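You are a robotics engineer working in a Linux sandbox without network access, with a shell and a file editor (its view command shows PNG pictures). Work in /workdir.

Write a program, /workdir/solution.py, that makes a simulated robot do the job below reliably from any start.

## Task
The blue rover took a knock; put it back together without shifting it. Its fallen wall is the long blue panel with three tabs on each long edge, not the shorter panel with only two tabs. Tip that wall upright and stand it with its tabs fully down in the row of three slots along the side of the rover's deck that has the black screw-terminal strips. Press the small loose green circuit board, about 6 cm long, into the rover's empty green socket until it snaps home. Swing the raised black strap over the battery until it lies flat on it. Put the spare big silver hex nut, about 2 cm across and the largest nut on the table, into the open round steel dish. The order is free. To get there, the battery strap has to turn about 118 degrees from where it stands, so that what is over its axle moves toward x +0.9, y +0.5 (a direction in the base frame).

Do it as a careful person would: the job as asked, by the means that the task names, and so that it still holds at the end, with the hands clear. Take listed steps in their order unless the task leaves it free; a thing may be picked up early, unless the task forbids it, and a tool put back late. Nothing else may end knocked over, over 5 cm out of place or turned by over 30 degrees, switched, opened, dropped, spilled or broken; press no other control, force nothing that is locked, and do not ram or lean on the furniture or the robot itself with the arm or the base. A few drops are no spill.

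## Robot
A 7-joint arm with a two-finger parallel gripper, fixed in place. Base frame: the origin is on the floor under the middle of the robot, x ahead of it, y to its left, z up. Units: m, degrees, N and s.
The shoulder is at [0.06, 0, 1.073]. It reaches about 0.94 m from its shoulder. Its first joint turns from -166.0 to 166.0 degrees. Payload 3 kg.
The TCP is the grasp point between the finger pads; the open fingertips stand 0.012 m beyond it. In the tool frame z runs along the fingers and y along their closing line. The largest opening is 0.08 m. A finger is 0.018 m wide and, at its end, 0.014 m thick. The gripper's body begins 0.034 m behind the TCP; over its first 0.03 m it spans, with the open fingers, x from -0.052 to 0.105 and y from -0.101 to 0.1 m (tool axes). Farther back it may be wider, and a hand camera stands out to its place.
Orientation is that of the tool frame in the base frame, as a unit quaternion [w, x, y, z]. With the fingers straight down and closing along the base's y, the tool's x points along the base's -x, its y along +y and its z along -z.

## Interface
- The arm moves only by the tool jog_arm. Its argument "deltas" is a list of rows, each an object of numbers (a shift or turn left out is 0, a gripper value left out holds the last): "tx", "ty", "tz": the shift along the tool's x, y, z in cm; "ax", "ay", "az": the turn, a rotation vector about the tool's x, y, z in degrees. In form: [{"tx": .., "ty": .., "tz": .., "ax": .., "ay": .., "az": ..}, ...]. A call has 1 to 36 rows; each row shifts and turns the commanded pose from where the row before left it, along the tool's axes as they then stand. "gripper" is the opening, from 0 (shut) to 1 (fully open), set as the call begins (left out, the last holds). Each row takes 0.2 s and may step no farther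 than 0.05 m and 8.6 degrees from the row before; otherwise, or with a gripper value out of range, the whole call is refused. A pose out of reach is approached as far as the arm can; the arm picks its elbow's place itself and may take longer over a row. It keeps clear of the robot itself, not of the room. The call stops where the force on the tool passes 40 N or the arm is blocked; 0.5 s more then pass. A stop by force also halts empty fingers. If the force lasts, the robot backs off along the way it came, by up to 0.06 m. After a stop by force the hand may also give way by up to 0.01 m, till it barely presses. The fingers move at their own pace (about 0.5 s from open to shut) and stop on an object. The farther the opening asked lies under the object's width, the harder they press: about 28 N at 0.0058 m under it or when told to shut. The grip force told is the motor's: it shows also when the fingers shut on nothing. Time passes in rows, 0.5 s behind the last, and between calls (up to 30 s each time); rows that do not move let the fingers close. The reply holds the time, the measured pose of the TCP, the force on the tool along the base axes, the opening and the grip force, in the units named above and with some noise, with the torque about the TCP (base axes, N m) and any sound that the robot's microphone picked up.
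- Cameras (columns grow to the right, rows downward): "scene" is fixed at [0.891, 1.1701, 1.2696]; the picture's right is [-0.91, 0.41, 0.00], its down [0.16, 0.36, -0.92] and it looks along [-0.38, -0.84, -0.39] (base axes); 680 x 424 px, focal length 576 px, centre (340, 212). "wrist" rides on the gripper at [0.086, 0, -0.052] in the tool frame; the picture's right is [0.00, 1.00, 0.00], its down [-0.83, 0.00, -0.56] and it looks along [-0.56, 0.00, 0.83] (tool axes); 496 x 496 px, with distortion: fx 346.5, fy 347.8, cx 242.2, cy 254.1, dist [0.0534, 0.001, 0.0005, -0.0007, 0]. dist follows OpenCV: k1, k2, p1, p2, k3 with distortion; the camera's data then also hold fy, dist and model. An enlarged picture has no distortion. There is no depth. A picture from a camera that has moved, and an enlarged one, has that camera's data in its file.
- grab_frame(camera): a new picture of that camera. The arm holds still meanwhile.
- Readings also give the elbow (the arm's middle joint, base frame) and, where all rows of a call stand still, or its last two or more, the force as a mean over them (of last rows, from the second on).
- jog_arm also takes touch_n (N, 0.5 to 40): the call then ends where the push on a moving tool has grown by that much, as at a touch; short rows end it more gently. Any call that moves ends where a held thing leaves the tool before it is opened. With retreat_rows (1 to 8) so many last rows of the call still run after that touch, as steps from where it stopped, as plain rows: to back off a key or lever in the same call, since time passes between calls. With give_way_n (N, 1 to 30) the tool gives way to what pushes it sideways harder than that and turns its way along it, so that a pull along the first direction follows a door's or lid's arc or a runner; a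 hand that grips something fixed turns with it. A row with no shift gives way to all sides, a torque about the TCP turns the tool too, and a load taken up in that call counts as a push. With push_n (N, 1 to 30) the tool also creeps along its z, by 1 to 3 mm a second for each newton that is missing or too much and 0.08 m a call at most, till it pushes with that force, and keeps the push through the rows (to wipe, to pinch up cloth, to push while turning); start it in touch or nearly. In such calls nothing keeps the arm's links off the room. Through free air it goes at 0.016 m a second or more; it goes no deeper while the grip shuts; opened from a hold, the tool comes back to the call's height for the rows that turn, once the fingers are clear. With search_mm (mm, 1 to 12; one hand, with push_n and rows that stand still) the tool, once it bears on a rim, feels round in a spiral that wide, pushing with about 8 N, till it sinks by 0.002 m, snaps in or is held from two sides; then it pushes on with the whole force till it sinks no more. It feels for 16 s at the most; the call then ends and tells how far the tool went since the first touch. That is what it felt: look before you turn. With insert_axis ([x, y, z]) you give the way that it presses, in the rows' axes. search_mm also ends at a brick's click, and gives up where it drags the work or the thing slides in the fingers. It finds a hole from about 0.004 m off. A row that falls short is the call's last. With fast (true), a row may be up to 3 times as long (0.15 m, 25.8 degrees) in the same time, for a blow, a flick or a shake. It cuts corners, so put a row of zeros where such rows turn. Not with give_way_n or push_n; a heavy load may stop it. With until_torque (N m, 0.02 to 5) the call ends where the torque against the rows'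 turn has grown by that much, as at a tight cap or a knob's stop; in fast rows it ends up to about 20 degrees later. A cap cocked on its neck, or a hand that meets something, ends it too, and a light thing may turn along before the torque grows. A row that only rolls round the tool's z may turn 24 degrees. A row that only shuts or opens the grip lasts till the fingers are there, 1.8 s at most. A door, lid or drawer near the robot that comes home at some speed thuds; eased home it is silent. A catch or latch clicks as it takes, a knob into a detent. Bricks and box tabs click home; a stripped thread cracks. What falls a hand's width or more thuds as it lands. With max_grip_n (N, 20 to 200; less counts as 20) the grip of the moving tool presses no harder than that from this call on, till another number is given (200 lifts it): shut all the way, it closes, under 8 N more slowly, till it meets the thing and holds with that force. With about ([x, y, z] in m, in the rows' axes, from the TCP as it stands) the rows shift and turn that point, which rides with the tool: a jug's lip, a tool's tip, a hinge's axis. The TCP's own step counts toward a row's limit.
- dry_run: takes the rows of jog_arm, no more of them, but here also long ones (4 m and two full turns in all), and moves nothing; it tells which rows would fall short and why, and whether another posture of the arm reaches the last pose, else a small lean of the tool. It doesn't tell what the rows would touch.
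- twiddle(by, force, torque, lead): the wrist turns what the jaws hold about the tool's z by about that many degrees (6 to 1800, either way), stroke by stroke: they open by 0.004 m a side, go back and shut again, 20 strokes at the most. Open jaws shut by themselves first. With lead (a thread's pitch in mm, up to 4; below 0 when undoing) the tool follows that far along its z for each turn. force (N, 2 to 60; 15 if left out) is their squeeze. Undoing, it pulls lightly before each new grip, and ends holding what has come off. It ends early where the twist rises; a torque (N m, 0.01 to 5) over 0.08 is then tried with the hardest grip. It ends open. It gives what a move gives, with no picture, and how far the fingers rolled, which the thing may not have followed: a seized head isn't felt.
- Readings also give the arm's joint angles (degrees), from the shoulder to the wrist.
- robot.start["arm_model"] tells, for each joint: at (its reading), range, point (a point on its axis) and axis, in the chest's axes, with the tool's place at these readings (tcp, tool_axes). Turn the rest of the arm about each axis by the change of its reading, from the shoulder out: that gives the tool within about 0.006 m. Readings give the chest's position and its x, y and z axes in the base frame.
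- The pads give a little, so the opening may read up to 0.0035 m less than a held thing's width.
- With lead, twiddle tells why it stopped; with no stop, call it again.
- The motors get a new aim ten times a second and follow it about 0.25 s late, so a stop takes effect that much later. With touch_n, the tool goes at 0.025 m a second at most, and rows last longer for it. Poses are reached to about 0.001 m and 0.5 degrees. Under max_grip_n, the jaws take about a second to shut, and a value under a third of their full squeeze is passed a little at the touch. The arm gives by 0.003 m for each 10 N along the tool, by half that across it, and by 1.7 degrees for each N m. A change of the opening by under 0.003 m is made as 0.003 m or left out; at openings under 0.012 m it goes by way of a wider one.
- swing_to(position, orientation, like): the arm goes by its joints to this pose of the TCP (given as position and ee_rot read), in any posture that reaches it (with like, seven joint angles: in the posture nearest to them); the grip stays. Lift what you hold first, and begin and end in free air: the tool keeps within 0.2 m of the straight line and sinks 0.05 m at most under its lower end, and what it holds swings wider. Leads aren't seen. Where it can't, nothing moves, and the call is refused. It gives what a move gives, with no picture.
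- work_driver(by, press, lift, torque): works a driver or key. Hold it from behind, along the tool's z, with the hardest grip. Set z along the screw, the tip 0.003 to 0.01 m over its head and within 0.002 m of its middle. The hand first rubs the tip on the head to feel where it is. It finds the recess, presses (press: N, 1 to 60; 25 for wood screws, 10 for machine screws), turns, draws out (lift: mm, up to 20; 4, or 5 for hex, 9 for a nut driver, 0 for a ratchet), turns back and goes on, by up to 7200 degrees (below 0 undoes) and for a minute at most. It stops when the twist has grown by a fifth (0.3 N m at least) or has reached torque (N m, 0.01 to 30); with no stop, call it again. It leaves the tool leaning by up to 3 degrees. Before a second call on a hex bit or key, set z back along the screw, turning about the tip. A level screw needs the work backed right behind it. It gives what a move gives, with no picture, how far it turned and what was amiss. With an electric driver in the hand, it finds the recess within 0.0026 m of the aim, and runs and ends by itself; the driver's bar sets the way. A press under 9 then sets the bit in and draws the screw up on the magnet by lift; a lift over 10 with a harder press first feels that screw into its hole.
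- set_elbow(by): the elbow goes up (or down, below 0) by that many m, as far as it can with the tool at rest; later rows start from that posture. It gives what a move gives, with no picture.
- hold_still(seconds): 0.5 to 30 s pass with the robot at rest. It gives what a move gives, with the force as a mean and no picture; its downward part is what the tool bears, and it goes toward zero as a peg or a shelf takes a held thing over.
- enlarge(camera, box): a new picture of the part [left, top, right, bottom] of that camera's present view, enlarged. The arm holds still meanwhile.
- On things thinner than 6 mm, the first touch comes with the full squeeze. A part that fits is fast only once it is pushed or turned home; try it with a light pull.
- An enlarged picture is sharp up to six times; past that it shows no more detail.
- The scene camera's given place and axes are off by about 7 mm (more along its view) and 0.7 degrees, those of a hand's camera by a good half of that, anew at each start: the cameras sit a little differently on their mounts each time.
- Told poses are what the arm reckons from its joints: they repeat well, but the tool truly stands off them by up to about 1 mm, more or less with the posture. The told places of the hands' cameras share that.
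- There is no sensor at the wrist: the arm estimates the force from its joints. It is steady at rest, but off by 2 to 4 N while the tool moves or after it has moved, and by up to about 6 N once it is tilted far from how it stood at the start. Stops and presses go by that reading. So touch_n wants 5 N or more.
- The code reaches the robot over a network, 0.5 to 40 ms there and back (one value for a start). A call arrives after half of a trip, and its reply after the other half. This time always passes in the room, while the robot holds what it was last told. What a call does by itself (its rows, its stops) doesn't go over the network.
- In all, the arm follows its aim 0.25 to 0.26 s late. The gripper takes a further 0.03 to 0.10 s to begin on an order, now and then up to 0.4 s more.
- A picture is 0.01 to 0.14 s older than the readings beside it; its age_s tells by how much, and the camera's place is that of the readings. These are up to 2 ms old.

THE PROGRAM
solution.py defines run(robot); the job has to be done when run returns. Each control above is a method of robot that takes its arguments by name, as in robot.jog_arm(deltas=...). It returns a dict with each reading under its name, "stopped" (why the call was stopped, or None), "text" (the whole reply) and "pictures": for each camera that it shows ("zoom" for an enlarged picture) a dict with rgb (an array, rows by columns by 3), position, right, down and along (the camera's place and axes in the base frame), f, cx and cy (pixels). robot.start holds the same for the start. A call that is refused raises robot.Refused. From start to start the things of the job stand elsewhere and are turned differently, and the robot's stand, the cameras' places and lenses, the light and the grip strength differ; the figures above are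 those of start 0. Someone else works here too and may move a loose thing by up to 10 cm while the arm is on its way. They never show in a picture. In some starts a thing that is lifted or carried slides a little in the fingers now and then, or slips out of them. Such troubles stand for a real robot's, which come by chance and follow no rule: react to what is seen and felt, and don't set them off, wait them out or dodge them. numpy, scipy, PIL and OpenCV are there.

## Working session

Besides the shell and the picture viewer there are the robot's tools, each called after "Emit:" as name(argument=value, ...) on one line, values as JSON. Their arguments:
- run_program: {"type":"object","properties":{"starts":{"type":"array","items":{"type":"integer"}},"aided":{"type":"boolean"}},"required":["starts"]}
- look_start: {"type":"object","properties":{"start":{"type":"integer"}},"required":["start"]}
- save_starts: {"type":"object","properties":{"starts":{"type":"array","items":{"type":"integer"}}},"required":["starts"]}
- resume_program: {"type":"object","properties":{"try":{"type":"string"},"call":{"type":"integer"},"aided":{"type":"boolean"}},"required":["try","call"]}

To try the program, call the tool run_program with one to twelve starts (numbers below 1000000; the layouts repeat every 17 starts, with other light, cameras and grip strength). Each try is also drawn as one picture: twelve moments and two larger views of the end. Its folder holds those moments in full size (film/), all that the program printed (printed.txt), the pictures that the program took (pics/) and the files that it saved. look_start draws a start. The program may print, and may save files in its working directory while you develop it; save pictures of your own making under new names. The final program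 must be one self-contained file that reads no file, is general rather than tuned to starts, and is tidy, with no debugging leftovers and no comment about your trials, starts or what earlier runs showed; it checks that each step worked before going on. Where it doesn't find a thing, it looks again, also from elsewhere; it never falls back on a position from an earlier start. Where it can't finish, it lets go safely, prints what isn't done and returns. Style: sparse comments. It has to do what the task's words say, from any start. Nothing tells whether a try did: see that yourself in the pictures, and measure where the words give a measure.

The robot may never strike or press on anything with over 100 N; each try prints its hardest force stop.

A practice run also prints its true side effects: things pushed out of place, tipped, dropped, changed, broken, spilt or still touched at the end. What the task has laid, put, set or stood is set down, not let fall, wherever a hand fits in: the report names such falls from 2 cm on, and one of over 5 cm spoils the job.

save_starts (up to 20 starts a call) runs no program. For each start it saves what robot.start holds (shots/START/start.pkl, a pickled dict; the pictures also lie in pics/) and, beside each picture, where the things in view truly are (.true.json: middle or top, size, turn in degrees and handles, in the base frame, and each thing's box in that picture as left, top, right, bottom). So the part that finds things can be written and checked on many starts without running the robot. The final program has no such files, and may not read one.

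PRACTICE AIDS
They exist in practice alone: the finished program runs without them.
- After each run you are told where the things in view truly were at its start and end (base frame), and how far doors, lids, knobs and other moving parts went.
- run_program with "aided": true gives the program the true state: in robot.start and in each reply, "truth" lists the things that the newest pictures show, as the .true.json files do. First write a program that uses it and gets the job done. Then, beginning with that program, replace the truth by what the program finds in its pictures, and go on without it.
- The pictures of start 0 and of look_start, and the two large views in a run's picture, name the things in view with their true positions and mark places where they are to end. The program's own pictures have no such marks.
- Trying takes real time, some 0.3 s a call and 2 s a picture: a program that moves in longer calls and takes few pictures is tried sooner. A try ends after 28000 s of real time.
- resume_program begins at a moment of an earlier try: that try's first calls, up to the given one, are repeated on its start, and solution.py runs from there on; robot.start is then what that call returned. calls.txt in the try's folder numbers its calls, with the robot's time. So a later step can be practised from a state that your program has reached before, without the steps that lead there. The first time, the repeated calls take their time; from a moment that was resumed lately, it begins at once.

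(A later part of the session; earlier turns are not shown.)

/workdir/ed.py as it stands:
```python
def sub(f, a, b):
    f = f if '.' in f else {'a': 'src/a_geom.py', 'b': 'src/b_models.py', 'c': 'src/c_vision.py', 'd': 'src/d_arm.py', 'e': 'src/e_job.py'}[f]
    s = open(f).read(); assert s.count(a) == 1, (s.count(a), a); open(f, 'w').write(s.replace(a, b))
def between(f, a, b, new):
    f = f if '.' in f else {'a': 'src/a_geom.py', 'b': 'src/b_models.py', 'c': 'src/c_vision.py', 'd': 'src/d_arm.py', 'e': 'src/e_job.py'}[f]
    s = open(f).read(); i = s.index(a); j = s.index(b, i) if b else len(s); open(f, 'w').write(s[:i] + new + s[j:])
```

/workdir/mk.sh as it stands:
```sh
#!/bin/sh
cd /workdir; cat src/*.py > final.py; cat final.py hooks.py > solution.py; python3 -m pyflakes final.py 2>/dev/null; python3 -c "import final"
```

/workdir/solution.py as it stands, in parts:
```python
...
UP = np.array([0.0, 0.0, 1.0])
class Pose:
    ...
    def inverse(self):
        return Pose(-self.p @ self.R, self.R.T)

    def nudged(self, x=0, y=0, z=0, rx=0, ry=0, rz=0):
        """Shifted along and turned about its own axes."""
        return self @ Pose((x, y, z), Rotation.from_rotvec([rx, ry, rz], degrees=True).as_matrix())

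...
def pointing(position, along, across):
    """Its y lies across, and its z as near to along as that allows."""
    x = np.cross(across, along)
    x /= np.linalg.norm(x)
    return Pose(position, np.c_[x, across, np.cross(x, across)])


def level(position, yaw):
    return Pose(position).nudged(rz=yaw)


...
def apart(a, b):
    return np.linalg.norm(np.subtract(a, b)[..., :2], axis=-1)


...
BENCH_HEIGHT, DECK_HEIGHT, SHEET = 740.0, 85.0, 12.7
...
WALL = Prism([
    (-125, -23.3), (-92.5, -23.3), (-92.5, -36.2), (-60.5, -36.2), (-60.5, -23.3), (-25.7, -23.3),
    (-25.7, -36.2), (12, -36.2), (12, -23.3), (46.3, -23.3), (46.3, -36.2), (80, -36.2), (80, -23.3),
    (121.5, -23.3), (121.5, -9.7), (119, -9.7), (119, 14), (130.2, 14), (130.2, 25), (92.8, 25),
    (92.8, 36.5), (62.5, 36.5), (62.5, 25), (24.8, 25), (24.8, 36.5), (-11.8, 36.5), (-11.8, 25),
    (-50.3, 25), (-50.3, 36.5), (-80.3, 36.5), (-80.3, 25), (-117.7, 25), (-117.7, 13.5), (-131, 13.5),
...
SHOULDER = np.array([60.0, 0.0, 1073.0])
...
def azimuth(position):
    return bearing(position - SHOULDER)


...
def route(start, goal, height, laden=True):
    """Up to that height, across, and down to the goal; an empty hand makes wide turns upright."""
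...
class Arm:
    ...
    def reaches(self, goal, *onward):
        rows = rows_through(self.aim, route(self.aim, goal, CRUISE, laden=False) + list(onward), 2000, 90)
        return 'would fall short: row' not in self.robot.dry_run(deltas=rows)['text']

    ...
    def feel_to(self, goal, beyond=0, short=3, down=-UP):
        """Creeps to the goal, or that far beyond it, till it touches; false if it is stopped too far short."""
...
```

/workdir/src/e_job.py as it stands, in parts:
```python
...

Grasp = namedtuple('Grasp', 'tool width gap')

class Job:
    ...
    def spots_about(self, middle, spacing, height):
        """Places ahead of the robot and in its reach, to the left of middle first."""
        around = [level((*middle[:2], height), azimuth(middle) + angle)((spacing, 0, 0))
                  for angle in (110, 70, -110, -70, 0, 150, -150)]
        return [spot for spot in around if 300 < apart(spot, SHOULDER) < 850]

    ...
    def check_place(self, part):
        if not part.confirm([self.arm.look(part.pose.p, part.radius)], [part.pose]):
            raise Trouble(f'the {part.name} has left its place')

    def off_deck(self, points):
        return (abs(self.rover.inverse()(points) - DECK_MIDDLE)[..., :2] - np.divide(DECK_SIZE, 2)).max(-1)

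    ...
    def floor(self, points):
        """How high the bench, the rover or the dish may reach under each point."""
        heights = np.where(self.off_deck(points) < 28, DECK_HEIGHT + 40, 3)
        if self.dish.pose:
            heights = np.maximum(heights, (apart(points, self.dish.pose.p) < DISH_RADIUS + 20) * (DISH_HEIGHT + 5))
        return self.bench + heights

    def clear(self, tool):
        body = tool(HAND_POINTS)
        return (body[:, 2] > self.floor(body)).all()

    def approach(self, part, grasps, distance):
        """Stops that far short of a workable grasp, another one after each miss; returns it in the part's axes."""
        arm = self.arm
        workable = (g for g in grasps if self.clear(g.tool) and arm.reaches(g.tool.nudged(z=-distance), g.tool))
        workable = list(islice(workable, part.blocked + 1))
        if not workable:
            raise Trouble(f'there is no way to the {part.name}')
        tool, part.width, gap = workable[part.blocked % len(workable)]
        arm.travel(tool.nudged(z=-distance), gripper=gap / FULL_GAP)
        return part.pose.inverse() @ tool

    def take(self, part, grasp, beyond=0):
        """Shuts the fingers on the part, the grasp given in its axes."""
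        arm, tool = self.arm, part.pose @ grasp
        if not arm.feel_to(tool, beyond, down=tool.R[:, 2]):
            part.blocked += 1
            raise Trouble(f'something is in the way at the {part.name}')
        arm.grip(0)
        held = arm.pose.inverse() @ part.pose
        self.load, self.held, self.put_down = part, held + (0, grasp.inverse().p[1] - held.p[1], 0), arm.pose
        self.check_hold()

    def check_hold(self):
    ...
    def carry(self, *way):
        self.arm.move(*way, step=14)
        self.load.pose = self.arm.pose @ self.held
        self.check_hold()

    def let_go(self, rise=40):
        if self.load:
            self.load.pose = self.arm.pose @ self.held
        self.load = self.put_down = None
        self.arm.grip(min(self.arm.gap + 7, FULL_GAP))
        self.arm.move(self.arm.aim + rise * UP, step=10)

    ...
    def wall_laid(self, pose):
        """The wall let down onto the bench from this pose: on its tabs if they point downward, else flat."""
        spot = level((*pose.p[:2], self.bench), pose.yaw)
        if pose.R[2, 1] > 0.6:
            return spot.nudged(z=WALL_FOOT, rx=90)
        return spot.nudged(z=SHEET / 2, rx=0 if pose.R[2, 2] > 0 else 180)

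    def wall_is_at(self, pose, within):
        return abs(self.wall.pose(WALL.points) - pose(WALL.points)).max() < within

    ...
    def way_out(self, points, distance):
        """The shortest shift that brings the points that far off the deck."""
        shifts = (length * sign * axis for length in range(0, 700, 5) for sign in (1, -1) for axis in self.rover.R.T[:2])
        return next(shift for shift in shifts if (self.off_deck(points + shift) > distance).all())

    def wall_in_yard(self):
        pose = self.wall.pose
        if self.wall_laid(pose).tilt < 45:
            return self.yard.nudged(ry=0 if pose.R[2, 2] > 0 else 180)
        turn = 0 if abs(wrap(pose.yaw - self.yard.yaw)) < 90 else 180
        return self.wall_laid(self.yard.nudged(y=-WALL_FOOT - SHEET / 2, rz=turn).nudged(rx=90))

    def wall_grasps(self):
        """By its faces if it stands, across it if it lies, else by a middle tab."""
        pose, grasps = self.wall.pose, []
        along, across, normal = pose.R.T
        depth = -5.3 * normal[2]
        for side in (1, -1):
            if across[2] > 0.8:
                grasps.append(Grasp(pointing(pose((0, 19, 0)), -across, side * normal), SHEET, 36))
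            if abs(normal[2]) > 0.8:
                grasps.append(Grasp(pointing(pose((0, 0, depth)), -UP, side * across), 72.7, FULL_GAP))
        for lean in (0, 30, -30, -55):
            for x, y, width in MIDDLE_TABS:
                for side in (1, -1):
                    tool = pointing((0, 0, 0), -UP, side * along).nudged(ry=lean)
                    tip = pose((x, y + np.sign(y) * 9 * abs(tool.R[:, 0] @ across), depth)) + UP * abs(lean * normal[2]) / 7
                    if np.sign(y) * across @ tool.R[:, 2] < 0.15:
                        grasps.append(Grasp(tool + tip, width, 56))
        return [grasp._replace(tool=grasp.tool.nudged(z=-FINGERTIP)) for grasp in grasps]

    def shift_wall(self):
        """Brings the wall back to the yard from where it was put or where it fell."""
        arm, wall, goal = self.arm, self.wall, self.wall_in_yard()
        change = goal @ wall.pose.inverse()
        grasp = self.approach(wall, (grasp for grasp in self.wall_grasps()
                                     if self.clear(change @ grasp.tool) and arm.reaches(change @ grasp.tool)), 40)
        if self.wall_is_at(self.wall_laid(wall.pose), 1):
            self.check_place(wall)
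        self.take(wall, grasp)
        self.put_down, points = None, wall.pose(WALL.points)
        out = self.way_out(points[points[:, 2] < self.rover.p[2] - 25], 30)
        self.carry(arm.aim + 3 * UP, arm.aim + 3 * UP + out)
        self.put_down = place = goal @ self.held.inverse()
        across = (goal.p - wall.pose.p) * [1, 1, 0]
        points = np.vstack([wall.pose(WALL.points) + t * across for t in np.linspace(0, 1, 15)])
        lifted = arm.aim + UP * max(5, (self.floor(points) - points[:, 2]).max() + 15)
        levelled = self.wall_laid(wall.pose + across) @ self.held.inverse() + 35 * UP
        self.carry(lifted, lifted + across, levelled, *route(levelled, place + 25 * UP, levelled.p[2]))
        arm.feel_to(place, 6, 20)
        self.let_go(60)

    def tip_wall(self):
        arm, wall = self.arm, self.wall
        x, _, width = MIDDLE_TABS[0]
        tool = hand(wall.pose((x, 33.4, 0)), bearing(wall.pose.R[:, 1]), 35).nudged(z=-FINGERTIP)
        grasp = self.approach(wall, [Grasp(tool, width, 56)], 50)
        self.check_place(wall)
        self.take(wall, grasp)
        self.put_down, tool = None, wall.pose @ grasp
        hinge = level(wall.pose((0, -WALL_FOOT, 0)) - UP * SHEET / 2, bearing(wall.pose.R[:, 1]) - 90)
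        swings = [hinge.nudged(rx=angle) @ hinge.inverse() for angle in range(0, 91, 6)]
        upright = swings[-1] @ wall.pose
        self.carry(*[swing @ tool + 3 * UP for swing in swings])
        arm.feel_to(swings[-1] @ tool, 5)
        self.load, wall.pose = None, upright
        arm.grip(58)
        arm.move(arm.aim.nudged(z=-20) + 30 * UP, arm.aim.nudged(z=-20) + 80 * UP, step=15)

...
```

```bash
cd /workdir; for s in 7 9; do echo == $s; tail -12 runs/031_start$s/joints.txt; grep -n -B8 -A4 'RAISED.*(None)' runs/031_start$s/trace.txt | head -16| cut -c1-200; grep '!!.*limit' runs/031_start$s/trace.txt | cut -c1-300; done; grep -h unwound runs/031_*/trace.txt | cut -c1-200 | head -20
```

```text
== 7
v24 r536 az67 z905 rel[-126.   -0.] j[ 95  14 -28 130  10  38 119] elbow[  86  148 1362]
v25 r487 az58 z905 rel[-118.   -0.] j[ 90   6 -32 140   6  35 114] elbow[ 103  104 1379]
v25 r476 az51 z1034 rel[-85.  34.] j[ 89  -7 -48 131  31  66  59] elbow[ 122   16 1392]
unwound [88.9, -6.6, -48.1, 131.1, 30.8, 66.1, 59.2] [76.3, -5.3, -35.8, 130.7, 32.4, 67.0, 58.1]
v27 r507 az60 z1065 rel[56. 34.] j[ 91   8 -22 110 -22  87 -42] elbow[  89  118 1376]
v28 r378 az55 z1027 rel[1. 0.] j[ 78 -29 -22 152 -13  55   9] elbow[  71  -90 1386]
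v29 r461 az44 z1027 rel[82.  0.] j[ 90 -16 -44 138 -14  54 -71] elbow[ 116  -31 1392]
unwound [89.5, -16.3, -44.2, 138.3, -14.2, 54.5, -71.4] [43.5, -11.7, 0.5, 138.8, 0.1, 52.7, -82.4]
v30 r572 az52 z1027 rel[154.  -0.] j[  48    7    4  117   -1   57 -154] elbow[ 136   91 1377]
v31 r512 az58 z841 rel[-123.    0.] j[122  37 -61 132  53  40  87] elbow[   2  226 1301]
v31 r469 az73 z787 rel[103.  21.] j[101  43 -18 107 164 -33 105] elbow[  35  273 1251]
v31 r462 az70 z764 rel[88. 16.] j[ 91  44 -12 106 165 -32 118] elbow[  73  279 1242]
52-   fit wall v27 0.85 <[335.57 434.73 793.64] z[-0.18  0.32  0.93] yaw-65.56>
53-v30 trace_wall True <[ 25.45 244.62 -31.  ] z[0.01 0.36 0.93] yaw-96.04> x[-0.1  -0.93  0.36]
54-v30 find_wall None <[ 25.45 244.62 -31.  ] z[0.01 0.36 0.93] yaw-96.04> x[-0.1  -0.93  0.36]
55-v30 feel_to True err [-0.41 -0.56  0.22] [-0.05  0.02  0.1 ] at [335.8 432.4 801.2] j117,-54 F[-2.1  0.3  0. ] gap 79.9 
56-v30 grip (0) at [335.6 432.5 800.7] j117,-54 F[-1.9 -0.2  1.5] gap 73.2 
57-v30 take (wall) -> None
58-v30 feel_to True err [27.74 -9.24 -2.51] [ 14.81  -5.93 -34.61] at [217.5 434.5 764.3] j91,-12 F[-1.4  0.9 -0.5] gap 73.2 
59-v30 grip (80.00) at [217.2 433.7 764.1] j91,-12 F[-0.6 -0.4  1.1] gap 80.0 
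60:shift_wall() RAISED Trouble('a move ended early (None)')
61:stand_wall() RAISED Trouble('a move ended early (None)')
62-v30 grip (80.00) at [217.2 433.5 772.9] j91,-12 F[-0.6 -0.5  0.9] gap 80.0 
63-v30 wall_is_home () -> False
64-v30 trace_wall False <[-73.81 301.38 -66.57] z[ 0.01 -0.1   0.99] yaw127.61> x[-0.61  0.79  0.09]
65-locate(wall) RAISED Trouble('the wall was not found')
  !! None stopped in row 29: the force on the tool passed its limit at 40 N (the readings are from after the stop); the commanded pose is now the measured one at [225.9 378.1 752.1] j73,-4 F[-0.9  0.   0.9] gap 80.0 row 29: the force on the tool pass
== 9
unwound [64.3, -15.7, -39.7, 138.3, -12.1, 54.6, -73.0] [23.7, -12.3, -0.2, 138.9, -0.1, 53.0, -82.1]
v55 r578 az31 z1030 rel[155.  -0.] j[  28    7    2  115    0   57 -155] elbow[ 166   62 1375]
v56 r485 az38 z932 rel[83.  0.] j[ 32   2   6 140  -1  39 -82] elbow[ 132   56 1386]
v56 r495 az51 z947 rel[69.  0.] j[ 38   2  13 137  -1  41 -68] elbow[ 118   70 1387]
v56 r498 az56 z1039 rel[85. 35.] j[ 44  -1  23 126 -35  70 -57] elbow[  88   73 1390]
v58 r519 az55 z1069 rel[56. 34.] j[ 44  10  22 107 -27  90 -39] elbow[ 131  112 1371]
v59 r391 az51 z1030 rel[-0.  0.] j[ 33 -26  18 150   9  55  -7] elbow[  -9  -16 1392]
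v60 r471 az39 z1030 rel[82. -0.] j[ 36 -10   3 137   1  54 -83] elbow[  78   18 1399]
v61 r588 az46 z1030 rel[155.  -0.] j[  40    9    7  113   -1   58 -154] elbow[ 155   92 1371]
v62 r547 az56 z844 rel[-124.   -0.] j[100  28 -42 128  33  32 102] elbow[  78  210 1322]
v62 r512 az70 z786 rel[111.  23.] j[ 97  47 -19 100 163 -33  97] elbow[  49  285 1233]
v62 r499 az69 z761 rel[90. 20.] j[ 93  49 -16  99 164 -33 118] elbow[  67  291 1219]
102-   fit wall v58 0.86 <[371.53 453.94 796.19] z[-0.19  0.34  0.92] yaw-69.99>
103-v61 trace_wall True <[ 16.83 230.05 -27.83] z[0.   0.39 0.92] yaw-100.19> x[-0.16 -0.91  0.38]
104-v61 find_wall None <[ 16.83 230.05 -27.83] z[0.   0.39 0.92] yaw-100.19> x[-0.16 -0.91  0.38]
105-v61 feel_to True err [-0.23  0.28 -0.01] [ 0.1  -0.15 -0.07] at [372.1 451.9 804.1] j95,-36 F[-0.9  0.4 -0.6] gap 80.0 
106-v61 grip (0) at [372. 452. 804.] j95,-36 F[-1.2  0.2 -0.8] gap 73.1 
107-v61 take (wall) -> None
108-v61 feel_to True err [24.5   3.96  0.33] [ 19.03  -4.77 -34.04] at [239.6 465.3 760.9] j93,-16 F[-0.5  0.8 -0.1] gap 73.1 row 28: the force on the tool chan
109-v61 grip (80.00) at [238.8 465.3 760.8] j93,-16 F[-0.9 -0.2  0.2] gap 80.0 
110:shift_wall() RAISED Trouble('a move ended early (None)')
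111:stand_wall() RAISED Trouble('a move ended early (None)')
112-v61 grip (80.00) at [239.  462.5 778.7] j93,-16 F[-0.9  0.  -1. ] gap 80.0 
113-v61 wall_is_home () -> False
114-v61 trace_wall False <[-88.17 303.13 -69.78] z[-0.05 -0.1   0.99] yaw128.61> x[-0.62  0.78  0.05]
115-locate(wall) RAISED Trouble('the wall was not found')
unwound [78.6, 6.8, -63.3, 119.4, 40.5, 74.1, 55.1] [1.0, 3.4, 16.5, 119.9, 34.4, 70.6, 59.2] None err [-0.28  0.39  0.17] [0.11 0.19 0.03]
unwound [57.9, -73.8, -51.1, 169.9, -80.6, 63.2, -114.6] [28.7, -52.6, -27.8, 172.7, -57.4, 33.1, -126.9] None err [0.18 0.16 0.48] [-0.25  0.01  0.04]
unwound [57.4, -0.6, -36.5, 124.4, -0.3, 56.2, -81.2] [57.4, -0.6, -36.5, 124.4, -0.3, 56.1, -81.1] None err [-0.44 -0.25 -0.32] [-0.07 -0.09 -0.14]
unwound [58.0, -74.0, -51.5, 169.8, -81.1, 63.0, -114.5] [28.4, -52.5, -27.8, 172.6, -57.5, 32.5, -127.1] None err [ 0.14  0.3  -0.15] [-0.19 -0.1  -0.18]
unwound [60.8, 0.5, -40.0, 123.3, 0.1, 56.4, -81.4] [60.8, 0.6, -39.9, 123.2, 0.2, 56.4, -81.3] None err [-0.03 -0.    0.08] [-0.03  0.32 -0.  ]
unwound [56.7, -72.2, -51.0, 169.8, -79.8, 60.9, -115.5] [28.8, -52.5, -28.4, 172.8, -57.7, 32.3, -127.3] None err [-0.1  -0.06 -0.02] [ 0.15  0.02 -0.04]
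unwound [61.5, 0.4, -40.9, 123.4, 0.1, 56.5, -81.4] [61.5, 0.5, -40.9, 123.4, 0.2, 56.4, -81.4] None err [ 0.3  -0.22 -0.12] [-0.11  0.23 -0.07]
unwound [58.6, -74.7, -52.1, 169.7, -81.3, 63.7, -114.8] [28.7, -52.5, -28.5, 172.8, -57.5, 32.1, -127.6] None err [-0.48  0.06  0.21] [ 0.32  0.02 -0.22]
unwound [57.5, -3.3, -36.5, 127.0, -2.6, 55.8, -79.9] [23.8, -2.6, -3.2, 127.0, -0.4, 55.6, -81.5] None err [ 0.2  -0.12  0.48] [-0.02  0.16 -0.21]
unwound [58.6, -74.4, -52.3, 169.8, -81.3, 63.6, -114.5] [28.7, -52.1, -28.3, 172.7, -57.0, 32.4, -127.7] None err [ 0.37 -0.32 -0.24] [-0.05 -0.1  -0.25]
unwound [1.2, -21.2, 73.9, 138.2, -14.2, 27.1, -114.9] [52.9, -5.7, 23.3, 135.6, -44.3, 35.7, -94.2] None err [-0.44  0.15 -0.06] [-0.16  0.09  0.07]
unwound [113.5, 24.7, -35.6, 90.3, -12.7, 90.3, -51.9] [90.9, 21.1, -7.8, 90.0, -22.1, 92.6, -45.3] None err [ 0.19  0.01 -0.09] [-0.09  0.04 -0.13]
unwound [125.6, 14.9, -102.6, 126.6, 47.0, 78.8, 48.1] [63.8, -3.8, -35.9, 128.2, 32.9, 68.9, 58.6] None err [0.47 0.26 0.03] [0.08 0.   0.3 ]
unwound [73.3, -17.9, -40.6, 139.3, -14.0, 55.5, -71.6] [31.2, -13.7, 0.2, 139.8, 0.2, 53.9, -82.3] None err [-0.39 -0.25  0.04] [ 0.1  -0.06  0.29]
unwound [125.9, 15.4, -106.6, 127.9, 47.0, 78.5, 47.7] [54.1, -4.8, -30.2, 129.5, 32.9, 68.4, 58.2] None err [-0.27 -0.04 -0.11] [-0.21 -0.11  0.06]
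unwound [73.9, -20.8, -44.7, 140.3, -17.6, 55.9, -68.9] [27.8, -14.7, -0.2, 140.8, -0.4, 53.9, -82.2] None err [-0.01  0.03  0.14] [ 0.1   0.35 -0.  ]
unwound [153.8, 19.3, -119.6, 137.6, 23.2, 44.1, -191.8] [35.9, -9.6, -0.5, 138.4, -1.6, 41.2, -173.7] None err [-0.36 -0.2   0.04] [ 0.04 -0.23  0.26]
unwound [22.6, -26.4, 51.0, 150.9, -16.1, 26.3, -112.2] [37.6, -20.3, 35.1, 149.8, -32.4, 29.6, -100.6] None err [-0.08  0.07  0.09] [ 0.1   0.03 -0.05]
unwound [90.7, 5.7, -43.9, 120.2, 39.1, 71.5, 55.6] [32.8, 4.3, 15.6, 120.6, 34.4, 68.8, 59.0] None err [-0.27  0.63  0.08] [ 0.25 -0.03  0.  ]
unwound [85.1, -0.4, -59.3, 126.0, 35.3, 68.6, 57.0] [85.1, -0.6, -59.3, 126.0, 35.0, 68.7, 57.2] None err [-0.1   0.2  -1.01] [ 0.01  0.04 -0.16]
```

View /workdir/runs/031_start7/film.png

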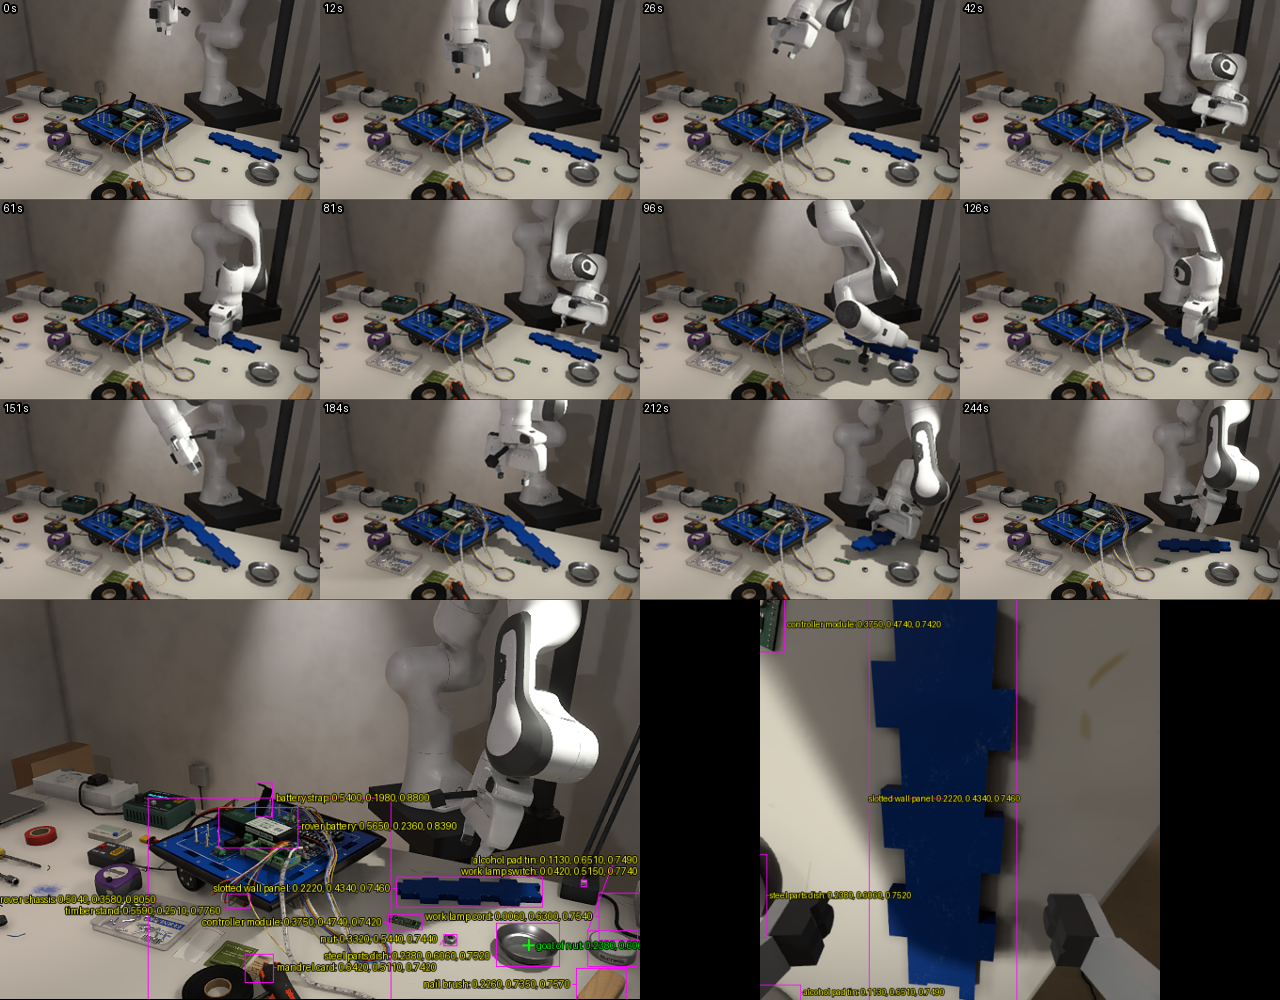

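```bash
cd /workdir; sed -n 5,36p runs/031_start7/trace.txt | cut -c1-230; head -24 runs/031_start7/joints.txt | tail -16; grep -l 'passed its limit' runs/02[2-9]*/trace.txt runs/03*/trace.txt
```

```text
   fit dish v7 0.98 <[237.82 605.54 739.64] z[0. 0. 1.] yaw-0.12>
v7 locate dish <[237.82 605.54 739.64] z[0. 0. 1.] yaw-0.12> rel [ 27.84 441.41 -85.  ]
v7 wall_is_home () -> False
unwound [32.0, 8.2, 50.6, 123.0, -53.2, 42.4, -89.6] [81.6, 5.1, -0.6, 123.9, -46.2, 38.4, -93.7] None err [-0.64  0.1   0.14] [-0.24 -0.07 -0.27]
   fit wall v9 0.95 <[199.22 447.52 745.99] z[0. 0. 1.] yaw120.29>
v9 locate wall <[199.22 447.52 745.99] z[0. 0. 1.] yaw120.29> rel [-85.58 324.8  -78.65]
v9 find_wall None <[-85.58 324.8  -78.65] z[0. 0. 1.] yaw89.81> x[0. 1. 0.]
   fit wall v10 0.55 <[189.61 440.   745.99] z[0. 0. 1.] yaw120.26>
tip_wall() RAISED Trouble('the wall has left its place')
stand_wall() RAISED Trouble('the wall has left its place')
v10 grip (63.00) at [136.1 418.1 797.6] j81,0 F[-1.6  0.6  0.6] gap 63.0 
v10 wall_is_home () -> False
   fit wall v12 0.99 <[226.29 377.98 745.99] z[0. 0. 1.] yaw120.22>
v12 find_wall None <[-97.52 251.15 -78.65] z[0. 0. 1.] yaw89.74> x[0. 1. 0.]
   fit wall v13 0.99 <[225.98 377.04 745.99] z[0. 0. 1.] yaw120.22>
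  !! None stopped in row 29: the force on the tool passed its limit at 40 N (the readings are from after the stop); the commanded pose is now the measured one at [225.9 378.1 752.1] j73,-4 F[-0.9  0.   0.9] gap 80.0 row 29: the fo
v13 feel_to True err [-0.95 -0.46  0.99] [-0.06 -0.1  -0.04] at [225.9 378.1 752.1] j73,-4 F[-0.9  0.   0.9] gap 80.0 row 29: the force on the tool pass
v13 grip (0) at [225.7 377.9 752. ] j73,-4 F[-2.  -0.4  3.6] gap 73.2 
v13 take (wall) -> None
v13 feel_to True err [-0.66  0.28 -0.1 ] [0.   0.   0.08] at [198.2 448.7 752.1] j80,-5 F[-1.7 -0.5  2.9] gap 73.2 row 22: the force on the tool chan
v13 grip (80.00) at [198.1 448.8 752.2] j80,-5 F[-0.9 -0.3  0.8] gap 80.0 
v13 shift_wall () -> None
   fit wall v15 0.96 <[199.41 448.01 745.99] z[0. 0. 1.] yaw120.27>
v15 find_wall None <[-85.16 325.13 -78.65] z[0. 0. 1.] yaw89.79> x[0. 1. 0.]
   fit wall v16 0.99 <[198.67 448.1  745.99] z[0. 0. 1.] yaw120.31>
v16 feel_to True err [0.01 0.61 0.55] [-0.06  0.07 -0.11] at [161.  432.9 755.7] j84,-5 F[-2.  -0.4  0.2] gap 56.0 
v16 grip (0) at [160.9 432.7 755.7] j84,-5 F[-1.9 -0.6  0.7] gap 36.5 
v16 take (wall) -> None
v16 feel_to True err [ 0.15  0.72 -0.66] [ 0.21 -0.24 -0.16] at [241.8 480.  816.6] j31,34 F[0.7 0.7 0.5] gap 36.5 row 4: the force on the tool chang
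v16 grip (58) at [241.6 479.6 816.6] j31,34 F[1.4 0.7 0.1] gap 58.5 
v16 tip_wall () -> None
   fit rover v17 0.98 <[437.66 210.71 824.47] z[0. 0. 1.] yaw30.44>
unwound [16.8, -14.8, 55.7, 140.8, -30.9, 29.8, -101.9] [28.9, -11.4, 43.8, 140.2, -37.7, 32.1, -97.3]
v8 r605 az77 z1035 rel[131.  34.] j[ 32   8  51 123 -53  42 -90] elbow[ 109  105 1378]
unwound [32.0, 8.2, 50.6, 123.0, -53.2, 42.4, -89.6] [81.6, 5.1, -0.6, 123.9, -46.2, 38.4, -93.7]
v10 r425 az80 z797 rel[131.  35.] j[  82   16    0  147 -103   27  -29] elbow[  84  163 1354]
v11 r425 az80 z838 rel[130.  35.] j[ 81   8   1 151 -95  27 -39] elbow[  79  125 1374]
v11 r443 az77 z1035 rel[130.  34.] j[ 86 -22  -3 153 -49  39 -88] elbow[  61  -41 1397]
v13 r413 az66 z793 rel[54. -0.] j[ 78  15  -9 152  12  13 -62] elbow[ 107  154 1356]
v14 r469 az73 z777 rel[47. -0.] j[ 81  23  -7 142  10  16 -55] elbow[  99  195 1332]
v14 r469 az73 z812 rel[47. -0.] j[ 82  17  -8 143   7  20 -53] elbow[  96  168 1350]
v14 r476 az78 z1036 rel[85. 34.] j[ 86  -4   3 130 -35  69 -56] elbow[  59   58 1394]
v16 r425 az80 z797 rel[131.  35.] j[  87   16   -5  147 -103   26  -29] elbow[  75  165 1353]
v17 r445 az77 z756 rel[134.  35.] j[  84   25   -5  140 -111   26  -22] elbow[  89  207 1323]
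v17 r513 az69 z820 rel[141. -55.] j[  31   51   35   95    2   88 -145] elbow[ 283  188 1217]
v17 r525 az68 z908 rel[142. -55.] j[  28   45   38   92    5   97 -143] elbow[ 273  172 1251]
v17 r434 az31 z902 rel[-91.  -0.] j[-12  -2  44 150   3  32  88] elbow[ 115   45 1391]
v20 r500 az70 z845 rel[51.  0.] j[ 31  19  36 137 -24  30 -33] elbow[ 179  127 1349]
runs/022_start4/trace.txt
runs/024_start20/trace.txt
runs/029_start3/trace.txt
runs/031_start7/trace.txt
```

```bash
cd /workdir; grep -B2 -A2 'passed its limit' runs/022_start4/trace.txt runs/024_start20/trace.txt | cut -c1-330; grep -h 'force stops' -r runs/*/calls.txt | head -3
```

```text
runs/022_start4/trace.txt-v39 feel_to False err [ -0.28  -0.51 -16.48] [-0.21 -0.14 -0.1 ] at [508.3 206.5 897. ] F[0.7 2.  1.1] gap 12.6 row 4: the force on the tool chang
runs/022_start4/trace.txt-stand_wall() RAISED Trouble('the tabs do not go into the slots')
runs/022_start4/trace.txt:  !! None stopped in row 1: the force on the tool passed its limit at 46 N (the readings are from after the stop); the commanded pose is now the measured one at [382.5 425.5 841. ] F[-0.9  1.4  1.6] gap 12.6 row 1: the force on the tool passe
runs/022_start4/trace.txt-v39 grip (19.60) at [382.6 425.4 839.9] F[-0.6  1.3  0.8] gap 19.6 
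runs/022_start4/trace.txt-v39 wall_is_home () -> False
--
runs/024_start20/trace.txt-   fit wall v52 0.99 <[306.13 468.43 776.24] z[0.87 0.5  0.  ] yaw119.98>
runs/024_start20/trace.txt-v52 feel_to True err [-0.83 -0.1   0.54] [-0.08  0.31  0.08] at [305.8 469.2 807.2] F[ 0.5 -0.4  1.6] gap 40.5 
runs/024_start20/trace.txt:  !! None stopped in row 1: the force on the tool passed its limit at 40 N (the readings are from after the stop); the commanded pose is now the measured one at [306.1 469.5 808.1] F[-0.3  0.1  1.6] gap 12.5 row 1: the force on the tool passe
runs/024_start20/trace.txt-v52 grip (0) at [306.1 469.5 808.1] F[-0.3  0.1  1.6] gap 12.5 row 1: the force on the tool passe
runs/024_start20/trace.txt-v52 take (wall) -> <[ 0.8  -0.   31.86] z[-0. -1.  0.] yaw179.92>
```

```bash
cd /workdir; python3 - <<'EOF'
from ed import *
sub('e', "Grasp = namedtuple('Grasp', 'tool width gap')", "Grasp = namedtuple('Grasp', 'tool width gap onward', defaults=[()])")
sub('e', '''        around = [level((*middle[:2], height), azimuth(middle) + angle)((spacing, 0, 0))
                  for angle in (110, 70, -110, -70, 0, 150, -150)]
        return [spot for spot in around if 300 < apart(spot, SHOULDER) < 850]''', '''        around = [level((*middle[:2], height), azimuth(middle) + angle)((spacing, 0, 0)) for angle in (110, 70, -110, -70, 0)]
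        return [spot for spot in around if 380 < apart(spot, SHOULDER) < 850]''')
sub('e', '''        heights = np.where(self.off_deck(points) < 28, DECK_HEIGHT + 40, 3)
''', '''        fittings = np.where(self.rover.inverse()(points)[:, 0] > 12, 40, 8)
        heights = np.where(self.off_deck(points) < 28, DECK_HEIGHT + fittings, 3)
''')
sub('e', '''        workable = (g for g in grasps if self.clear(g.tool) and arm.reaches(g.tool.nudged(z=-distance), g.tool))
''', '''        workable = (g for g in grasps if all(map(self.clear, [g.tool, *g.onward[-1:]]))
                    and arm.reaches(g.tool.nudged(z=-distance), g.tool, *g.onward))
''')
sub('e', "tool, part.width, gap = workable[", "tool, part.width, gap, _ = workable[")
sub('e', "part, held + (0, grasp.inverse().p[1] - held.p[1], 0), arm.pose\n", "part, held + (0, grasp.inverse().p[1] - held.p[1], 0), arm.pose\n        part.pose = arm.pose @ self.held\n")
sub('e', "depth = -5.3 * normal[2]", "depth = -4 * normal[2]")
sub('e', "pointing(pose((0, 0, depth)), -UP, side * across)", "pointing(pose((0, 0, depth)), depth * normal, side * across)")
between('e', '    def shift_wall(', '    def tip_wall(', '''    def way_to_yard(self, tool):
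        """The tool's poses as it draws the wall from under the deck, lifts it across, levels it and turns it."""
        wall, goal = self.wall.pose, self.wall_in_yard()
        grasp, points = wall.inverse() @ tool, wall(WALL.points)
        out = self.way_out(points[points[:, 2] < self.rover.p[2] - 25], 30)
        across = (goal.p - wall.p - out) * [1, 1, 0]
        swept = np.vstack([points + out + t * across for t in np.linspace(0, 1, 15)])
        lifted = tool + out + UP * max(8, (self.floor(swept) - swept[:, 2]).max() + 15)
        levelled, place = self.wall_laid(wall + out + across) @ grasp + 35 * UP, goal @ grasp
        return [tool + 3 * UP, tool + 3 * UP + out, lifted, lifted + across, levelled,
                *route(levelled, place + 25 * UP, levelled.p[2]), place]

    def shift_wall(self):
        """Brings the wall back to the yard from where it was put or where it fell."""
        arm, wall = self.arm, self.wall
        grasp = self.approach(wall, (g._replace(onward=self.way_to_yard(g.tool)) for g in self.wall_grasps()), 40)
        if self.wall_is_at(self.wall_laid(wall.pose), 1):
            self.check_place(wall)
        self.take(wall, grasp)
        way, self.put_down = self.way_to_yard(arm.pose), None
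        self.carry(*way[:2])
        self.put_down = way[-1]
        self.carry(*way[2:-1])
        arm.feel_to(way[-1], 6, 20)
        self.let_go(60)

''')
EOF
sed -n '/def wall_grasps/,/def way_to_yard/p' src/e_job.py; ./mk.sh; cat h_drop.py >> solution.py; echo "MODE='board'" >> solution.py
```

```text
    def wall_grasps(self):
        """By its faces if it stands, across it if it lies, else by a middle tab."""
        pose, grasps = self.wall.pose, []
        along, across, normal = pose.R.T
        depth = -4 * normal[2]
        for side in (1, -1):
            if across[2] > 0.8:
                grasps.append(Grasp(pointing(pose((0, 19, 0)), -across, side * normal), SHEET, 36))
            if abs(normal[2]) > 0.8:
                grasps.append(Grasp(pointing(pose((0, 0, depth)), depth * normal, side * across), 72.7, FULL_GAP))
        for lean in (0, 30, -30, -55):
            for x, y, width in MIDDLE_TABS:
                for side in (1, -1):
                    tool = pointing((0, 0, 0), -UP, side * along).nudged(ry=lean)
                    tip = pose((x, y + np.sign(y) * 9 * abs(tool.R[:, 0] @ across), depth)) + UP * abs(lean * normal[2]) / 7
                    if np.sign(y) * across @ tool.R[:, 2] < 0.15:
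                        grasps.append(Grasp(tool + tip, width, 56))
        return [grasp._replace(tool=grasp.tool.nudged(z=-FINGERTIP)) for grasp in grasps]

    def way_to_yard(self, tool):
```

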